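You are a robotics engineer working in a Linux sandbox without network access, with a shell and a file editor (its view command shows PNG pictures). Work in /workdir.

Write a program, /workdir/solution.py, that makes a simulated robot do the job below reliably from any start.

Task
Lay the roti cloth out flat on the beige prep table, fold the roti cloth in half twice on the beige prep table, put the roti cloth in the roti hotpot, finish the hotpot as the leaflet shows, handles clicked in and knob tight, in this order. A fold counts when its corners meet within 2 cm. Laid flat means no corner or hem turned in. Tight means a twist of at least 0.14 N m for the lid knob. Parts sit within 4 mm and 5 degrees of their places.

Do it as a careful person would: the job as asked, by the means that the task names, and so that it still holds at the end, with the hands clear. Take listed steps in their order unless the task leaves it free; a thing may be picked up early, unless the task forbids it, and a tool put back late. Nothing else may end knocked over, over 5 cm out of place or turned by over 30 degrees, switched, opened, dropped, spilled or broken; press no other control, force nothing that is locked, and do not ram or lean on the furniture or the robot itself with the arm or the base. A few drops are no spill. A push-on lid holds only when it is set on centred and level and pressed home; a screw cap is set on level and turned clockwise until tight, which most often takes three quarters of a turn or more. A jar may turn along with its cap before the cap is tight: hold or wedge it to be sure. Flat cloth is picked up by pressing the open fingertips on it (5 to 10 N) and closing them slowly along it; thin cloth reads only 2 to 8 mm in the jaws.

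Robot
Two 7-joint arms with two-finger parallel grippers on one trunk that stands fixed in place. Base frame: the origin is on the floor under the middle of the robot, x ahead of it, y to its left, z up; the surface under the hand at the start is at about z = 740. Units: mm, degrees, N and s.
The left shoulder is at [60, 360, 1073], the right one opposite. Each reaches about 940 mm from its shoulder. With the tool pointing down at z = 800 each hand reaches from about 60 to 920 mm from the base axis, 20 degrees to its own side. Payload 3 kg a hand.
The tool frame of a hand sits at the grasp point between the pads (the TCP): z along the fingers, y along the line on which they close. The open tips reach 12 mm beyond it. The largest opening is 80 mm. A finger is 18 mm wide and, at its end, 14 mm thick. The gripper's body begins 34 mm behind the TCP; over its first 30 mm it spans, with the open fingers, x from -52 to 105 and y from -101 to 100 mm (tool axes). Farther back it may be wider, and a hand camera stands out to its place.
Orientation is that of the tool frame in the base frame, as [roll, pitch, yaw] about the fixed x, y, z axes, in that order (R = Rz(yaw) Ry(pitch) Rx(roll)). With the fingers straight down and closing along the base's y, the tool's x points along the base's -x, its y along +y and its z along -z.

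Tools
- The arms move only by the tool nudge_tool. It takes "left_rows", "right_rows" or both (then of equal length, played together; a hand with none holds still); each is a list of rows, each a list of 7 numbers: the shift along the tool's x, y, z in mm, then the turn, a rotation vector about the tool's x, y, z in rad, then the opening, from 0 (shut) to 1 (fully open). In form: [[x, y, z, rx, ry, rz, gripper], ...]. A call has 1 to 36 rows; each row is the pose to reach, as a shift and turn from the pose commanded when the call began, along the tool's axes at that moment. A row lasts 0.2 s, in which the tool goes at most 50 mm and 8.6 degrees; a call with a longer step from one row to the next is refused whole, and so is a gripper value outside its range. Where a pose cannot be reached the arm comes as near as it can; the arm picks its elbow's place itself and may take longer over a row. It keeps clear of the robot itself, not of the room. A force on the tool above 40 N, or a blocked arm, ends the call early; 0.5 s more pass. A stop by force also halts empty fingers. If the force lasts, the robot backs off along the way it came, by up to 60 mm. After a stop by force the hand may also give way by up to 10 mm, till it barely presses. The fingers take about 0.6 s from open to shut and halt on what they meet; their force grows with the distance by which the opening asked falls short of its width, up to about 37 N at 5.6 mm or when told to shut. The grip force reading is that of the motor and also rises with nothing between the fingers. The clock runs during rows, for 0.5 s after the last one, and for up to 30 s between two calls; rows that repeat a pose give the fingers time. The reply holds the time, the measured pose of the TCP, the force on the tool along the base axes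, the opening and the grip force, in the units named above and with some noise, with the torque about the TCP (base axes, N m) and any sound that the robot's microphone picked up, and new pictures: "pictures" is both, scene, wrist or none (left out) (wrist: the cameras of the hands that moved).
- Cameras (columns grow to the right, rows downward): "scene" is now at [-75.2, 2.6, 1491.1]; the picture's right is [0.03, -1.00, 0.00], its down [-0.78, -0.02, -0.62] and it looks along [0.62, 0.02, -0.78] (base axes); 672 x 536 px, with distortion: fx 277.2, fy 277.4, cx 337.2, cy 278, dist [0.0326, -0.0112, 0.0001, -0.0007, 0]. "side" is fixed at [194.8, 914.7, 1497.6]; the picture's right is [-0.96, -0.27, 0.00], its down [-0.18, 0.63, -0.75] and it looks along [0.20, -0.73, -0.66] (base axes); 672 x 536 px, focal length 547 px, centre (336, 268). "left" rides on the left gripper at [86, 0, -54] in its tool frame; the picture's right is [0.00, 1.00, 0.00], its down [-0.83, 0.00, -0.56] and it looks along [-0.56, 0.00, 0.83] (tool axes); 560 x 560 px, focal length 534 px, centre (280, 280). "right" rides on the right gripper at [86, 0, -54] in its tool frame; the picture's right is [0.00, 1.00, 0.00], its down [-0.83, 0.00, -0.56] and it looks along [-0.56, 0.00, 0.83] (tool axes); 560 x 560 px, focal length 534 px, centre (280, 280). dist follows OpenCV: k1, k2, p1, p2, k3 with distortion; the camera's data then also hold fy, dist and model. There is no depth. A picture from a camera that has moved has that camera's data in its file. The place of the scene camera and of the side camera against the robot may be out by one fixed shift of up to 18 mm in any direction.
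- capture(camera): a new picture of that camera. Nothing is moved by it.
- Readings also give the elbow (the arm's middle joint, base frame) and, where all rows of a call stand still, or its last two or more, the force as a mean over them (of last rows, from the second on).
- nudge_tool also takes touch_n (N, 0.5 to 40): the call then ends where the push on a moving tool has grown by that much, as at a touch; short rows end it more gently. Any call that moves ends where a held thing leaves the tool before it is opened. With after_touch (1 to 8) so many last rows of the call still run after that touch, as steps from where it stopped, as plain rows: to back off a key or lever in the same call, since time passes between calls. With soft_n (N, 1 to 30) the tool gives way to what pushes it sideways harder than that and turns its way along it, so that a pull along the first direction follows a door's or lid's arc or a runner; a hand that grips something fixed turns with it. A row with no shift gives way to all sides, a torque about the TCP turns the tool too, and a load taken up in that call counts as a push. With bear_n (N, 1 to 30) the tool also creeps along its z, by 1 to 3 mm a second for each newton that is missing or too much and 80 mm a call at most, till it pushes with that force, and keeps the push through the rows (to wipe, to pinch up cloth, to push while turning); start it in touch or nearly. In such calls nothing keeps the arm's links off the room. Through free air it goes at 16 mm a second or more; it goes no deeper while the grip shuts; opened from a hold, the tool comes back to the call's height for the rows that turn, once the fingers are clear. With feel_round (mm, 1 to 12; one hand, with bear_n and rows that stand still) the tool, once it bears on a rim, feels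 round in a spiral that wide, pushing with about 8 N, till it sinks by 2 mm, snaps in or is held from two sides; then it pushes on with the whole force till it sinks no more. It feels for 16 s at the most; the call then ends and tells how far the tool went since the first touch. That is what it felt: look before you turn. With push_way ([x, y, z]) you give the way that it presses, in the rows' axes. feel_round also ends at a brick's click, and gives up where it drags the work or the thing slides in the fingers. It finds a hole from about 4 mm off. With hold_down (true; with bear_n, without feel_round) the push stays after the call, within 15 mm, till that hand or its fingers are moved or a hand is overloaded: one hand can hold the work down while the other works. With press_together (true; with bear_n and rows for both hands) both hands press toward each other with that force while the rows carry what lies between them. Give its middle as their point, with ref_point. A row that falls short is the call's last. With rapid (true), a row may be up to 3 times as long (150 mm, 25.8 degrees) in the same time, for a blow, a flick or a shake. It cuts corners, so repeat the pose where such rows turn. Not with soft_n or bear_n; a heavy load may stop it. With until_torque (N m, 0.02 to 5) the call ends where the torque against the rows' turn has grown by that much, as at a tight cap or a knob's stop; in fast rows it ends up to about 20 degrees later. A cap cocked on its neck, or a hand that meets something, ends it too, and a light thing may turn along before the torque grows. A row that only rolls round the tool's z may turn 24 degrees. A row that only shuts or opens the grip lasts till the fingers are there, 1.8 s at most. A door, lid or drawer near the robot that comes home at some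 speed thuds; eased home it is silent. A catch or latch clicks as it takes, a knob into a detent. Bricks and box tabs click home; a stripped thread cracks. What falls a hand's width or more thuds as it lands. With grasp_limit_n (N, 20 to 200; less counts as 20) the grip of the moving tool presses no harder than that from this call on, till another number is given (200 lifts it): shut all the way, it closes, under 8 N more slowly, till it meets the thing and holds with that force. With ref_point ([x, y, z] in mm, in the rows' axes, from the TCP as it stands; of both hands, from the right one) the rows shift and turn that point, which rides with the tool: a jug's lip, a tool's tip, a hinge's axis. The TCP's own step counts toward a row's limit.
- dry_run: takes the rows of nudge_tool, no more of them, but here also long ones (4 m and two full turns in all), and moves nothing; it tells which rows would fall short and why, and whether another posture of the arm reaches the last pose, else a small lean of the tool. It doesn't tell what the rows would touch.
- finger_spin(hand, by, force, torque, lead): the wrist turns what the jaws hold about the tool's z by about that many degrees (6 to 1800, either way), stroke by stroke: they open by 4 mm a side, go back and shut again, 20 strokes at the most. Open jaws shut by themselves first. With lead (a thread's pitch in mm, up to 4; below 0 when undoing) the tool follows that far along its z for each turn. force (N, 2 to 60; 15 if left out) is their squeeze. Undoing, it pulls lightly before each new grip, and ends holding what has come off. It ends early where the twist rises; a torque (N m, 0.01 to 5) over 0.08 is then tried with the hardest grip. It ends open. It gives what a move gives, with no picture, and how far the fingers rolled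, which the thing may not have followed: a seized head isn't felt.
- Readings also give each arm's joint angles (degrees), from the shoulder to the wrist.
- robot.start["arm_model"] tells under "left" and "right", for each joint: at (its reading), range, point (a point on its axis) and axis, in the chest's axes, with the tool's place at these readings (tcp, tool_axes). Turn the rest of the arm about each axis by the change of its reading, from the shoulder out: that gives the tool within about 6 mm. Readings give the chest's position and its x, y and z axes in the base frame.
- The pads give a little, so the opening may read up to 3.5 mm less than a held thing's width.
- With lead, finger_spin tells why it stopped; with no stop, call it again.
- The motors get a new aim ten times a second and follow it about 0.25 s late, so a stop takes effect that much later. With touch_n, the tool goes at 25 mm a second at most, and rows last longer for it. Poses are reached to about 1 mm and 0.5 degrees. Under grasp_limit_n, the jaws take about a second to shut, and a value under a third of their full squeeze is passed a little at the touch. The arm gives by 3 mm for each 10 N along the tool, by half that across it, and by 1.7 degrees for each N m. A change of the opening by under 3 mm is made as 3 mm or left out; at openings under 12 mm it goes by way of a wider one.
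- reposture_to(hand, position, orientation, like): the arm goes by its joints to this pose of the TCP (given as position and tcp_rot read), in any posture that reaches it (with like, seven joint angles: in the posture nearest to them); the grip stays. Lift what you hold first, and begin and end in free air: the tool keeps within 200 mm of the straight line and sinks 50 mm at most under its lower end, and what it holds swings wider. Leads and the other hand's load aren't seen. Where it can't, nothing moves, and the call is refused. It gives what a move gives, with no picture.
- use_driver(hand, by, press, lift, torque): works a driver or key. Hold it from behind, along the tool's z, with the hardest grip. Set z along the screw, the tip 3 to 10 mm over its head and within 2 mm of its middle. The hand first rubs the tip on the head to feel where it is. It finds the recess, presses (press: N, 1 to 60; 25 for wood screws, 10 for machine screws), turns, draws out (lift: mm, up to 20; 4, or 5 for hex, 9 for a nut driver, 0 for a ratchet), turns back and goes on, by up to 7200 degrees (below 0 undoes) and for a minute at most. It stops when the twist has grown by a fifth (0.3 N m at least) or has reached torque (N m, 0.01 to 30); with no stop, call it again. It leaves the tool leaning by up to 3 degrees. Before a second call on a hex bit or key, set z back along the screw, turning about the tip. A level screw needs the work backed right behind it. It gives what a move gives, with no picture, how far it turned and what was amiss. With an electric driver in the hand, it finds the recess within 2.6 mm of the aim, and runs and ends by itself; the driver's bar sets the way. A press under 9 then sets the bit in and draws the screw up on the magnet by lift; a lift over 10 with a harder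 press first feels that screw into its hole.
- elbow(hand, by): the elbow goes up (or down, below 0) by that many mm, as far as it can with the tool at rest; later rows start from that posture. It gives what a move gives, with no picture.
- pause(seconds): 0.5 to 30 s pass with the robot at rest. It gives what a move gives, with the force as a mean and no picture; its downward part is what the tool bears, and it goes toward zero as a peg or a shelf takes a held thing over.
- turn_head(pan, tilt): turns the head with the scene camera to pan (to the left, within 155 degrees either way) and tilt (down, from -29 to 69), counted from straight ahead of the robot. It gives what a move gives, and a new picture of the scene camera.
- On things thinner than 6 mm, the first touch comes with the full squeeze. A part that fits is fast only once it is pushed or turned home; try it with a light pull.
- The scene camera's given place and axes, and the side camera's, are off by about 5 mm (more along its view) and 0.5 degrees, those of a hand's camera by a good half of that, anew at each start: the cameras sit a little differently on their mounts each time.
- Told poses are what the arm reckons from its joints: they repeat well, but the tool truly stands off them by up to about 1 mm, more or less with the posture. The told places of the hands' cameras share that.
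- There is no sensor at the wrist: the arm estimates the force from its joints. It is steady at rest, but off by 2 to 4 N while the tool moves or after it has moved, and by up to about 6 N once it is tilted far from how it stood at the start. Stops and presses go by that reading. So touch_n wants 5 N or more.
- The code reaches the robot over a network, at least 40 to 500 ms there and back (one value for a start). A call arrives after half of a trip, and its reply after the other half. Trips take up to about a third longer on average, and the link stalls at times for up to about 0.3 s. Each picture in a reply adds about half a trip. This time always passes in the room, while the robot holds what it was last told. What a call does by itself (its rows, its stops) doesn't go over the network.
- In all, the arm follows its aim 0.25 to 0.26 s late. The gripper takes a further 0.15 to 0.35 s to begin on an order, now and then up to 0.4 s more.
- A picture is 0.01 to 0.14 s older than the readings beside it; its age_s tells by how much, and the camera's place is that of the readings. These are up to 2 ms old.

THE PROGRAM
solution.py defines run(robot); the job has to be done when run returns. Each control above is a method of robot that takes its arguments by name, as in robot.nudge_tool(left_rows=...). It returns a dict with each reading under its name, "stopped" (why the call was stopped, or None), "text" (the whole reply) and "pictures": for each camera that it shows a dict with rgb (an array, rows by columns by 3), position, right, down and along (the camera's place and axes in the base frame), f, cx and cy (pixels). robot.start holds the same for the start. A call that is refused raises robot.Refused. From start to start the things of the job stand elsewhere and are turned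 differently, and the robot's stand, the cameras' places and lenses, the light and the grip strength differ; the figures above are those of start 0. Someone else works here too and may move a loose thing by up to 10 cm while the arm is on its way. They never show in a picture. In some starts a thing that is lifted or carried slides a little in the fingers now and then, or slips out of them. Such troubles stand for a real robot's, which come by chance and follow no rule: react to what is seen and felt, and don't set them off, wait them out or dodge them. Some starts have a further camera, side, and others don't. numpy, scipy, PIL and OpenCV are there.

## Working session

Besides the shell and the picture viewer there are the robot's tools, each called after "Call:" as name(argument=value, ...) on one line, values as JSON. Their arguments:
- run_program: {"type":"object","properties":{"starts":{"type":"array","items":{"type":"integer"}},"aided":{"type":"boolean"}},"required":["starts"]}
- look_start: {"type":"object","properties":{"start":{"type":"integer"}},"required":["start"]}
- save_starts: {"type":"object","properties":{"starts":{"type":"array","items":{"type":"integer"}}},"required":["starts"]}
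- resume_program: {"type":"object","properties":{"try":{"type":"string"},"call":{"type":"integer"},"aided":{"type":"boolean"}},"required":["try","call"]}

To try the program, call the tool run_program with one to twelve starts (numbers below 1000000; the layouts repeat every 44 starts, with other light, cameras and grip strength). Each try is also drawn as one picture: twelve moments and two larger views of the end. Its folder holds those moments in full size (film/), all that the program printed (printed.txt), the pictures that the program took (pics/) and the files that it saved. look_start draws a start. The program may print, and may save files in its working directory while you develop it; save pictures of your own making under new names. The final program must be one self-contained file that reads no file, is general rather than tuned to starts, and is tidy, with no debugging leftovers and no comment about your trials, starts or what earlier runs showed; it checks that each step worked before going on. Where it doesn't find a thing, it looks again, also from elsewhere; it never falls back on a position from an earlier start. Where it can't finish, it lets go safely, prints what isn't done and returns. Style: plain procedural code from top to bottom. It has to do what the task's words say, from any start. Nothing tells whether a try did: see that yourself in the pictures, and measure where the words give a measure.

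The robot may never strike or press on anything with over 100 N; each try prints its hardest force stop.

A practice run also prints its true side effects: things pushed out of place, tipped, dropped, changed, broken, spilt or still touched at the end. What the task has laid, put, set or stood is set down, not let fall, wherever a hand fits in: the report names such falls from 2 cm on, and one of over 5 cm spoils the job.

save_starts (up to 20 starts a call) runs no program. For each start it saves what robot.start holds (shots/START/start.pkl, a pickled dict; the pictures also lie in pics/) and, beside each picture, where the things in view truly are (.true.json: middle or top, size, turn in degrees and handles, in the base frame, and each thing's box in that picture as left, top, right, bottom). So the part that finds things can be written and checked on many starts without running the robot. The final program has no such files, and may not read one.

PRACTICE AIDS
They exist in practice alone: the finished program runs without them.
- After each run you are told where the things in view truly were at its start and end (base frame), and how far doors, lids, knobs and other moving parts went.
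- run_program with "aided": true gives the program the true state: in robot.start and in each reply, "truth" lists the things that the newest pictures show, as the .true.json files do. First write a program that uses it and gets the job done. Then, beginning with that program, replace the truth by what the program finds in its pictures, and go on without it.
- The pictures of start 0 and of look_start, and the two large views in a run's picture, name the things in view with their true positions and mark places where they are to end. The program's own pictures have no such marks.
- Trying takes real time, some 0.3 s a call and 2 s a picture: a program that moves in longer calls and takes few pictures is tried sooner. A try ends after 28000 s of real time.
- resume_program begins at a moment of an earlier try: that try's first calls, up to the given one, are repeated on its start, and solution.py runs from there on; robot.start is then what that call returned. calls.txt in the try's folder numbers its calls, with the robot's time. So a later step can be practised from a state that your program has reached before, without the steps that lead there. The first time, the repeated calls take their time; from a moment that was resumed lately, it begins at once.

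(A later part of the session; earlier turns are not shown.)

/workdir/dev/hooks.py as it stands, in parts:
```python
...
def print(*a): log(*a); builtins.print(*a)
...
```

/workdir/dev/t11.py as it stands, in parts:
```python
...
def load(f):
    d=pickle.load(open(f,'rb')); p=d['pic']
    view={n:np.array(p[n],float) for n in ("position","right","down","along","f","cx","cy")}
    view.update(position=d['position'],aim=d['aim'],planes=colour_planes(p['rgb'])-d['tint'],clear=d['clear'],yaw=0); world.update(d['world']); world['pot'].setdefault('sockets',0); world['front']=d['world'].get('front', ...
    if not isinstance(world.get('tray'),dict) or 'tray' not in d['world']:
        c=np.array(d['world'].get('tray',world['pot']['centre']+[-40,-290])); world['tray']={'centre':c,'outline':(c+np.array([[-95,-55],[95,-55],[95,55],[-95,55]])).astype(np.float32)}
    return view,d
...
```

View /workdir/pics/t52.png

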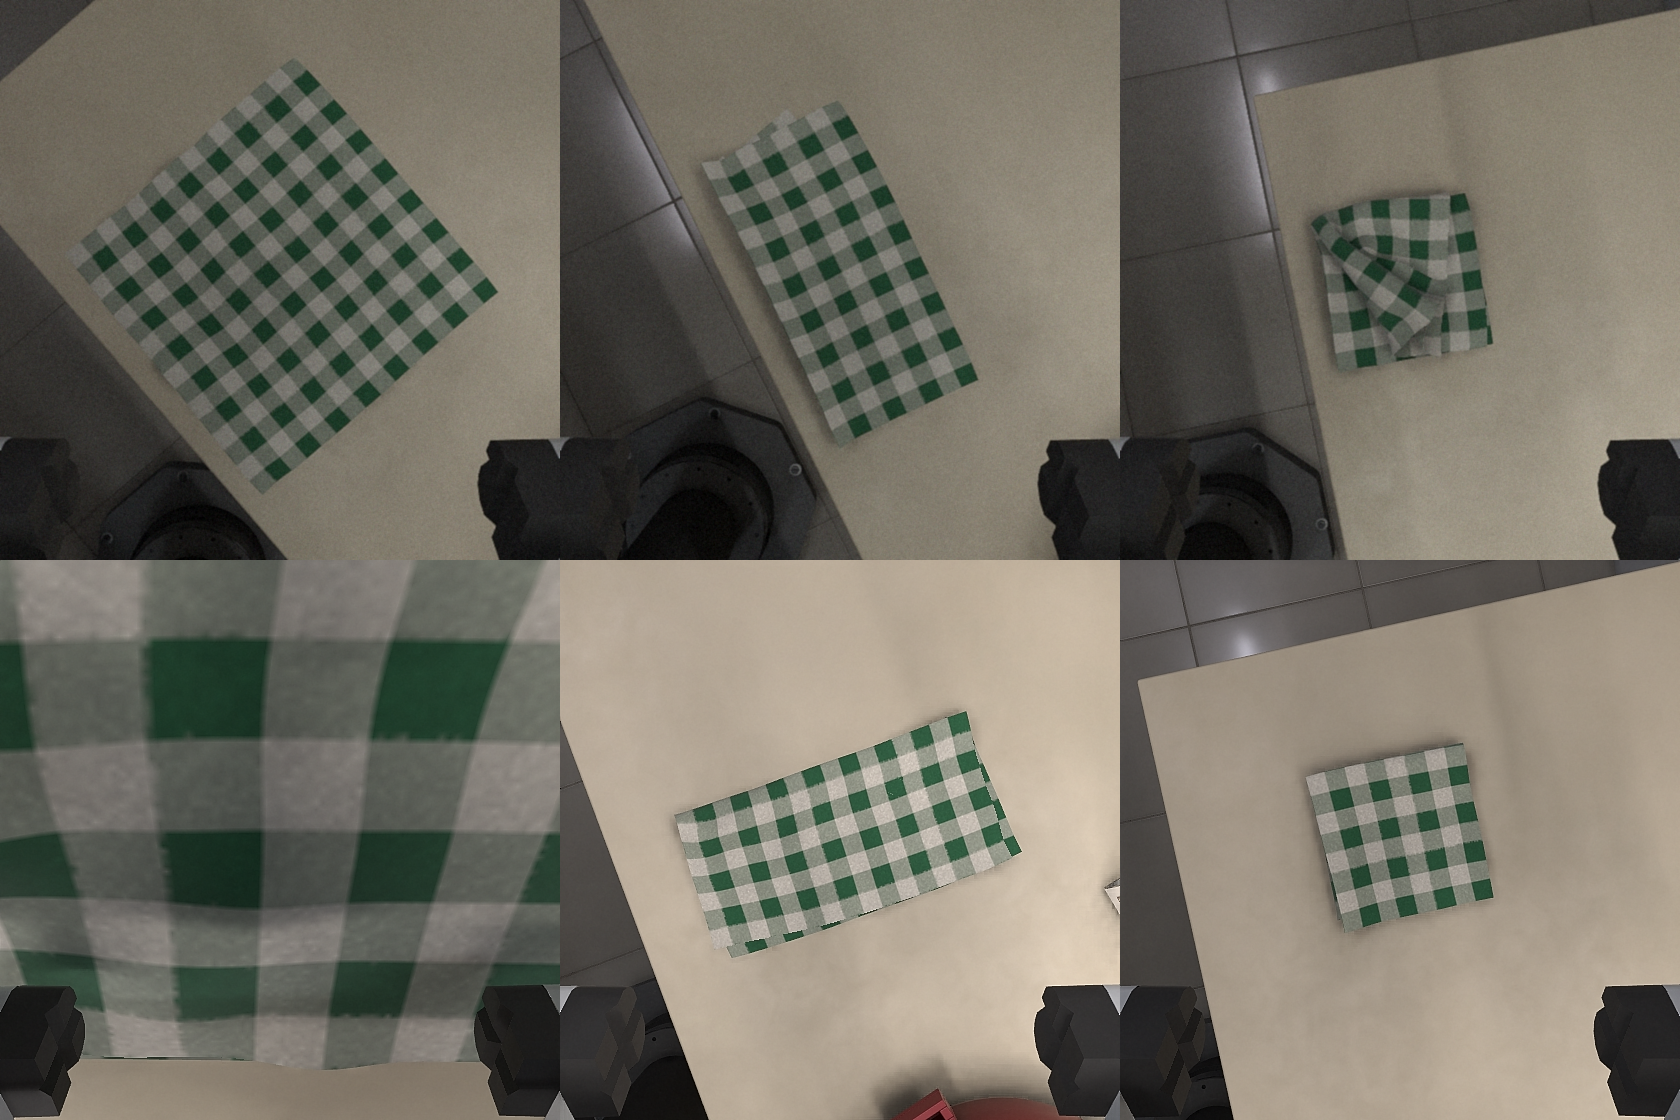

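```bash
cd /workdir; sed -n 78,86p runs/098_start120/calls.txt | cut -c1-260; echo; grep -h -A1 "pinch {right" runs/0[789]*/log.txt | grep -v "^--" | awk '/pinch/{t=$1; next} {print $1-t, $3, $5, $6}' | sort -n | awk '{printf "%s/%s/%s/%s  ", $1,substr($2,1,1),$3,$4}'; echo; echo; for r in runs/089* runs/098*; do echo -n "$(grep -c 'heard: snap' $r/log.txt)/$(grep -c 'torque grew' $r/log.txt) "; done; echo; awk 'length>120' src/*.py | wc -l;  awk 'length>130' src/*.py | wc -l; python3 -m pyflakes --version
```

```text
78 198.2 s nudge_tool
79 198.3 s capture
80 205.3 s nudge_tool
81 206.1 s nudge_tool
82 221.8 s nudge_tool
83 222.6 s nudge_tool
84 223.5 s nudge_tool
85 226.1 s nudge_tool
86 227.3 s nudge_tool

10/T/2.2/1.9  11/T/1.9/1.9  11/T/1.9/1.9  11/T/2.0/2.0  11/T/2.1/2.1  12/T/1.9/1.9  12/T/2.0/1.9  12/T/2.0/2.0  12/T/2.1/2.1  12/T/2.1/2.1  12/T/2.2/2.0  13/T/1.9/1.9  13/T/2.0/1.9  13/T/2.0/2.0  13/T/2.0/2.0  13/T/2.0/2.0  13/T/2.1/2.1  13/T/2.1/2.1  13/T/2.1/2.1  13/T/2.1/2.1  13/T/2.1/2.1  13/T/2.1/2.1  13/T/2.2/1.8  14/T/1.8/2.0  14/T/1.9/1.9  14/T/1.9/1.9  14/T/1.9/1.9  14/T/2.0/2.0  14/T/2.0/2.0  14/T/2.0/2.0  14/T/2.0/2.0  14/T/2.0/2.0  14/T/2.0/2.0  14/T/2.1/2.1  14/T/2.2/1.8  14/T/2.2/2.2  15/T/1.9/1.9  15/T/1.9/1.9  15/T/2.0/2.0  15/T/2.0/2.0  15/T/2.0/2.0  15/T/2.3/1.9  16/T/1.9/1.9  16/T/2.0/2.0  16/T/2.0/2.0  18/T/1.9/2.3  18/T/2.1/2.1  19/T/1.9/1.9  19/T/1.9/1.9  19/T/2.0/1.9  20/T/2.0/1.9  20/T/2.1/2.1  21/T/2.0/1.8  21/T/2.1/2.1  21/T/2.2/4.6  22/T/2.1/5.5  22/T/4.8/2.0  23/T/5.2/2.1  24/T/2.1/2.1  24/T/4.9/4.7  24/T/5.5/2.1  25/T/2.0/2.0  25/T/2.1/2.1  27/T/2.7/2.5  31/T/2.0/2.3  34/T/2.3/3.0  

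2/2 2/1 2/1 2/1 2/1 2/1 0/0 2/1 2/1 2/0 2/1 2/1 2/1 2/1 2/1 2/1 2/1 2/1 2/2 2/1 2/1 2/2 
41
15
python3.13: No module named pyflakes
```

```bash
cd /workdir; for r in runs/089*; do echo "$r $(tail -2 $r/log.txt | head -1 | cut -c1-120)"; done; ls runs/098_start36 runs/098_start36/film runs/098_start36/pics | grep -v pkl | head -40; ls pics | wc -l; ls pics | grep -i leaf
```

```text
runs/089_start0    652  The cloth lies folded in the hotpot, and the hotpot is finished.
runs/089_start18    579  The cloth lies folded in the hotpot, and the hotpot is finished.
runs/089_start27    702  The cloth lies folded in the hotpot, and the hotpot is finished.
runs/089_start28    605  The cloth lies folded in the hotpot, and the hotpot is finished.
runs/089_start30    561  The cloth lies folded in the hotpot, and the hotpot is finished.
runs/089_start31    552  The cloth lies folded in the hotpot, and the hotpot is finished.
runs/089_start32    465  Stopped: the handle doesn't go in. Not done: click the handles in, put the lid on, screw the knob tight.
runs/089_start33    600  The cloth lies folded in the hotpot, and the hotpot is finished.
runs/089_start34   1234  The cloth lies folded in the hotpot, and the hotpot is finished.
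runs/089_start35    649  Stopped: the knob can't be gripped. Not done: screw the knob tight.
runs/098_start36:
calls.txt
film
film.png
log.txt
pics
printed.txt
solution.py

runs/098_start36/film:
00_0s.png
01_29s.png
02_66s.png
03_97s.png
04_129s.png
05_163s.png
06_212s.png
07_274s.png
08_341s.png
09_424s.png
10_497s.png
11_560s.png

runs/098_start36/pics:
000_left.json
000_left.png
000_right.json
000_right.png
000_scene.json
000_scene.png
000_side.json
000_side.png
004_left.json
004_left.png
006_left.json
006_left.png
009_left.json
009_left.png
012_left.json
012_left.png
1
```

```bash
cd /workdir; python3 - <<'E'
import cv2,numpy as np,glob
ims=[]
for s in (36,37,38,39,55,57,58,59):
    im=cv2.imread(f'runs/098_start{s}/pics/000_scene.png'); ims.append(cv2.resize(im[60:330,100:560],None,fx=1,fy=1))
cv2.imwrite('pics/leaf.png',np.vstack([np.hstack(ims[i:i+4]) for i in (0,4)]))
E
```

```text
(no output)
```

View /workdir/pics/leaf.png

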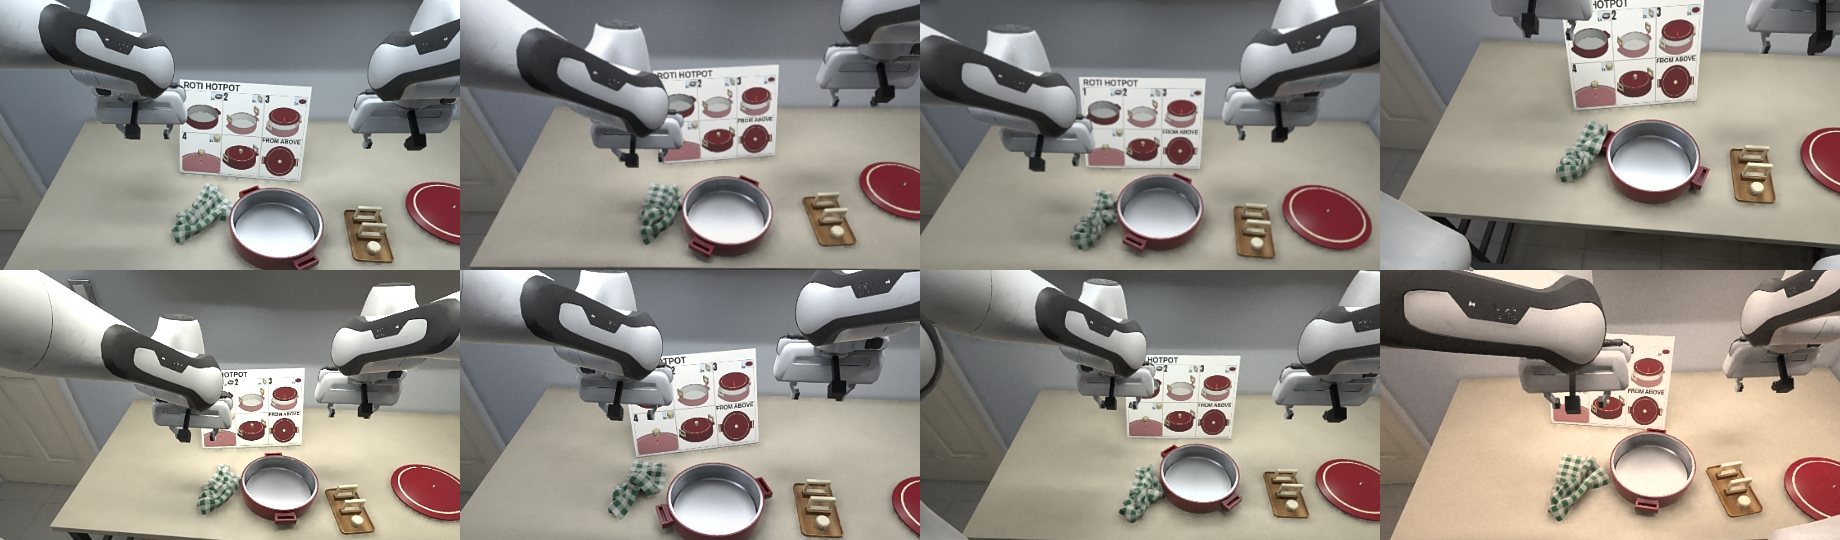

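View /workdir/runs/098_start59/film.png

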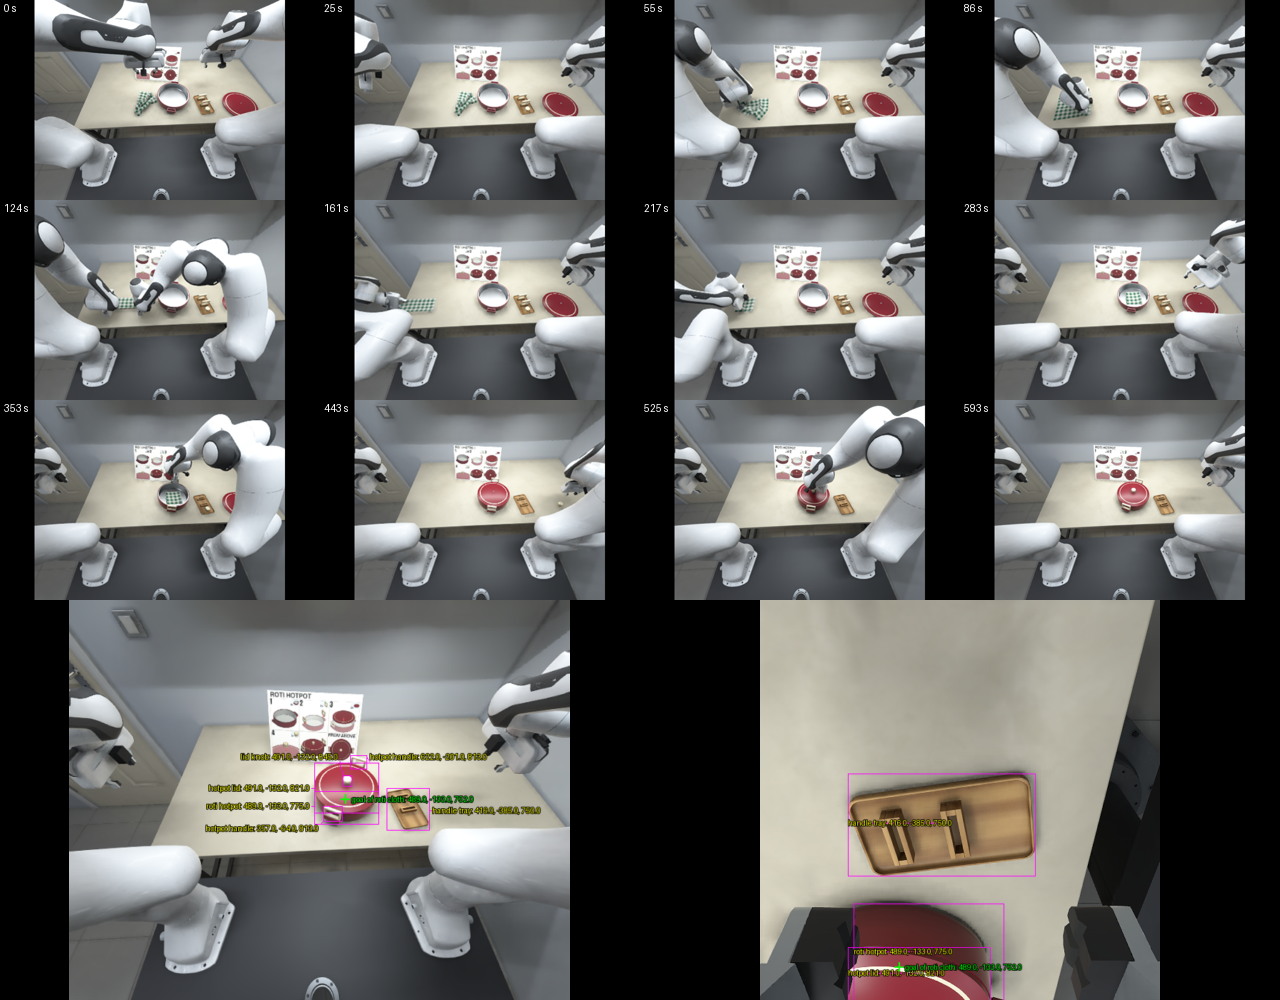

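```bash
cd /workdir; cp -r src old/src_098b; awk 'length>120{print FILENAME":"FNR":"length}' src/*.py | tr '\n' ' '; cat > dev/lint.py <<'E'
import ast,sys,builtins,glob
src=''.join(open(f'/workdir/src/{n}.py').read() for n in ('head','arm','see','cloth','pot','main'))
t=ast.parse(src)
loads={n.id for n in ast.walk(t) if isinstance(n,ast.Name) and isinstance(n.ctx,ast.Load)}
top=set()
for n in t.body:
    if isinstance(n,(ast.FunctionDef,ast.ClassDef)): top.add(n.name)
    elif isinstance(n,ast.Assign): top|={x.id for tg in n.targets for x in ast.walk(tg) if isinstance(x,ast.Name)}
    elif isinstance(n,(ast.Import,ast.ImportFrom)): top|={a.asname or a.name for a in n.names}
print('unused top',top-loads-{'run'})
for f in t.body:
    if isinstance(f,ast.FunctionDef):
        st={n.id for n in ast.walk(f) if isinstance(n,ast.Name) and isinstance(n.ctx,ast.Store)}|{a.arg for a in ast.walk(f) if isinstance(a,ast.arg)}|{n.name for n in ast.walk(f) if isinstance(n,(ast.FunctionDef,ast.ExceptHandler)) and n is not f and n.name}
        ld={n.id for n in ast.walk(f) if isinstance(n,ast.Name) and isinstance(n.ctx,ast.Load)}
        if st-ld-{'_'}: print(f.name,'unused',st-ld-{'_'})
        if ld-st-top-set(dir(builtins)): print(f.name,'UNDEFINED',ld-st-top-set(dir(builtins)))
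        if st&top: print(f.name,'shadows',st&top)
print('long',[i+1 for i,l in enumerate(src.split('\n')) if len(l)>120])
if len(sys.argv)>1:
    old=ast.parse(''.join(open(f'/workdir/old/{sys.argv[1]}/{n}.py').read() for n in ('head','arm','see','cloth','pot','main')))
    def D(t):
        r={}
        for f in t.body:
            if isinstance(f,ast.FunctionDef):
                b=f.body[1:] if ast.get_docstring(f) else f.body
                r[f.name]=ast.dump(f.args)+''.join(map(ast.dump,b))
        return r
    a,b=D(old),D(t); print('changed',[k for k in b if a.get(k)!=b[k]],'gone',[k for k in a if k not in b])
E
python3 dev/lint.py src_098b; grep -o '"[a-z ]*":' src/*.py | cut -d: -f2 | sort | uniq -c | awk '{$1="";print}' | while read k; do n=$(cat src/*.py | grep -cF "[$k]"); [ $n = 0 ] && echo -n "$k "; done
```

```text
src/arm.py:53:129 src/arm.py:97:126 src/arm.py:101:131 src/arm.py:138:122 src/arm.py:141:124 src/cloth.py:162:131 src/cloth.py:184:131 src/cloth.py:187:121 src/cloth.py:243:134 src/cloth.py:246:143 src/cloth.py:263:123 src/cloth.py:296:123 src/cloth.py:302:122 src/cloth.py:328:133 src/cloth.py:352:141 src/cloth.py:357:131 src/head.py:51:144 src/main.py:25:122 src/pot.py:59:124 src/pot.py:69:121 src/pot.py:70:126 src/pot.py:101:126 src/pot.py:105:133 src/pot.py:113:133 src/pot.py:123:121 src/pot.py:126:122 src/pot.py:221:127 src/pot.py:228:121 src/see.py:100:123 src/see.py:105:123 src/see.py:124:122 src/see.py:138:140 src/see.py:143:130 src/see.py:168:125 src/see.py:201:125 src/see.py:213:140 src/see.py:249:144 src/see.py:286:125 src/see.py:332:127 src/see.py:357:137 src/see.py:362:122 unused top set()
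fold_once shadows {'run'}
long [51, 119, 163, 167, 204, 207, 424, 429, 448, 462, 467, 492, 525, 537, 573, 610, 656, 681, 686, 871, 893, 896, 952, 955, 972, 1005, 1011, 1037, 1061, 1066, 1138, 1148, 1149, 1180, 1184, 1192, 1202, 1205, 1300, 1307, 1384]
changed [] gone []
"askew handle" "cameras" "fallen knob" "flat handle" "normal" "rays" "whole" 
```

```bash
cd /workdir; grep -l "NOT OVER" runs/*/log.txt | tr '\n' ' '; cat > dev/t53.py <<'E'
import pickle,glob,sys,numpy as np
for r in sorted(glob.glob('/workdir/runs/089*')+glob.glob('/workdir/runs/098*')+glob.glob('/workdir/runs/079*')+glob.glob('/workdir/runs/078*')):
    last={}; out=[]
    for f in sorted(glob.glob(r+'/*.pkl')):
        d=pickle.load(open(f,'rb'))
        for t in d['truth'] or []:
            if 'centre' not in t or t['name'] in('roti cloth','hotpot handle'): continue
            c=np.array(t['centre'],float)
            if t['name'] in last and np.linalg.norm(c[:2]-last[t['name']][:2])>8 and abs(c[2]-last[t['name']][2])<4:
                out.append((f.split('/')[-1][:-4],t['name'],(c-last[t['name']])[:2].tolist()))
            last[t['name']]=c
    if out: print(r[-12:],out)
E
python3 dev/t53.py
```

```text
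s/078_start8 [('046_locate', 'handle tray', [0.0, -10.0])]
/089_start35 [('049_locate', 'roti hotpot', [5.0, -8.0]), ('049_locate', 'hotpot lid', [5.0, -11.0])]
098_start104 [('047_locate', 'roti hotpot', [-20.0, -18.0])]
098_start120 [('088_locate', 'roti hotpot', [-29.0, -12.0])]
```

```bash
cd /workdir; cat > dev/t54.py <<'E'
import pickle,glob,sys,numpy as np
n=0
for r in sorted(glob.glob('/workdir/runs/0[6-9]*')):
    F=sorted(glob.glob(r+'/*.pkl')); out=[]; prev=None; H=[]
    if not F: continue
    n+=1
    for f in F:
        d=pickle.load(open(f,'rb'))
        for t in d['truth'] or []:
            if t['name']=='roti cloth' and 'own_corners' in t:
                c=np.array(t['own_corners'],float)[:,:2].mean(axis=0)
                if 'slide' in f and prev is not None and np.linalg.norm(c-prev)>8: out.append((f.split('/')[-1][:-4],'cloth',(c-prev).round().tolist()))
                prev=c if 'slide' not in f else None
            if t['name']=='hotpot handle' and 'centre' in t and t['centre'][2]<790 and not r[-11:].startswith(('09','9')):
                c=np.array(t['centre'],float)
                if all(np.linalg.norm(c-h)>8 for h in H):
                    H.append(c)
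                    if len(H)>2: out.append((f.split('/')[-1][:-4],'handle',c.tolist()))
    if out: print(r[-12:],out[:3])
print(n)
E
python3 dev/t54.py
```

```text
/065_start16 [('009_locate', 'handle', [649.0, -52.0, 783.0])]
/068_start44 [('009_drops', 'handle', [490.0, -391.0, 775.0]), ('014_drops', 'handle', [468.0, -132.0, 783.0])]
/068_start45 [('009_drops', 'handle', [537.0, -363.0, 780.0]), ('014_drops', 'handle', [453.0, -253.0, 771.0])]
/068_start46 [('014_drops', 'handle', [401.0, -355.0, 782.0]), ('024_drops', 'handle', [440.0, -338.0, 757.0])]
/068_start47 [('009_drops', 'handle', [579.0, -29.0, 759.0]), ('014_drops', 'handle', [529.0, 496.0, 7.0])]
/068_start49 [('009_drops', 'handle', [439.0, 17.0, 759.0]), ('014_drops', 'handle', [432.0, -369.0, 768.0])]
/068_start50 [('009_drops', 'handle', [564.0, 52.0, 759.0])]
/068_start51 [('009_drops', 'handle', [579.0, -186.0, 770.0]), ('014_drops', 'handle', [514.0, -215.0, 782.0]), ('023_drops', 'handle', [173.0, -367.0, 7.0])]
/068_start53 [('010_drops', 'handle', [530.0, -159.0, 747.0]), ('015_drops', 'handle', [354.0, 8.0, 759.0])]
145
```

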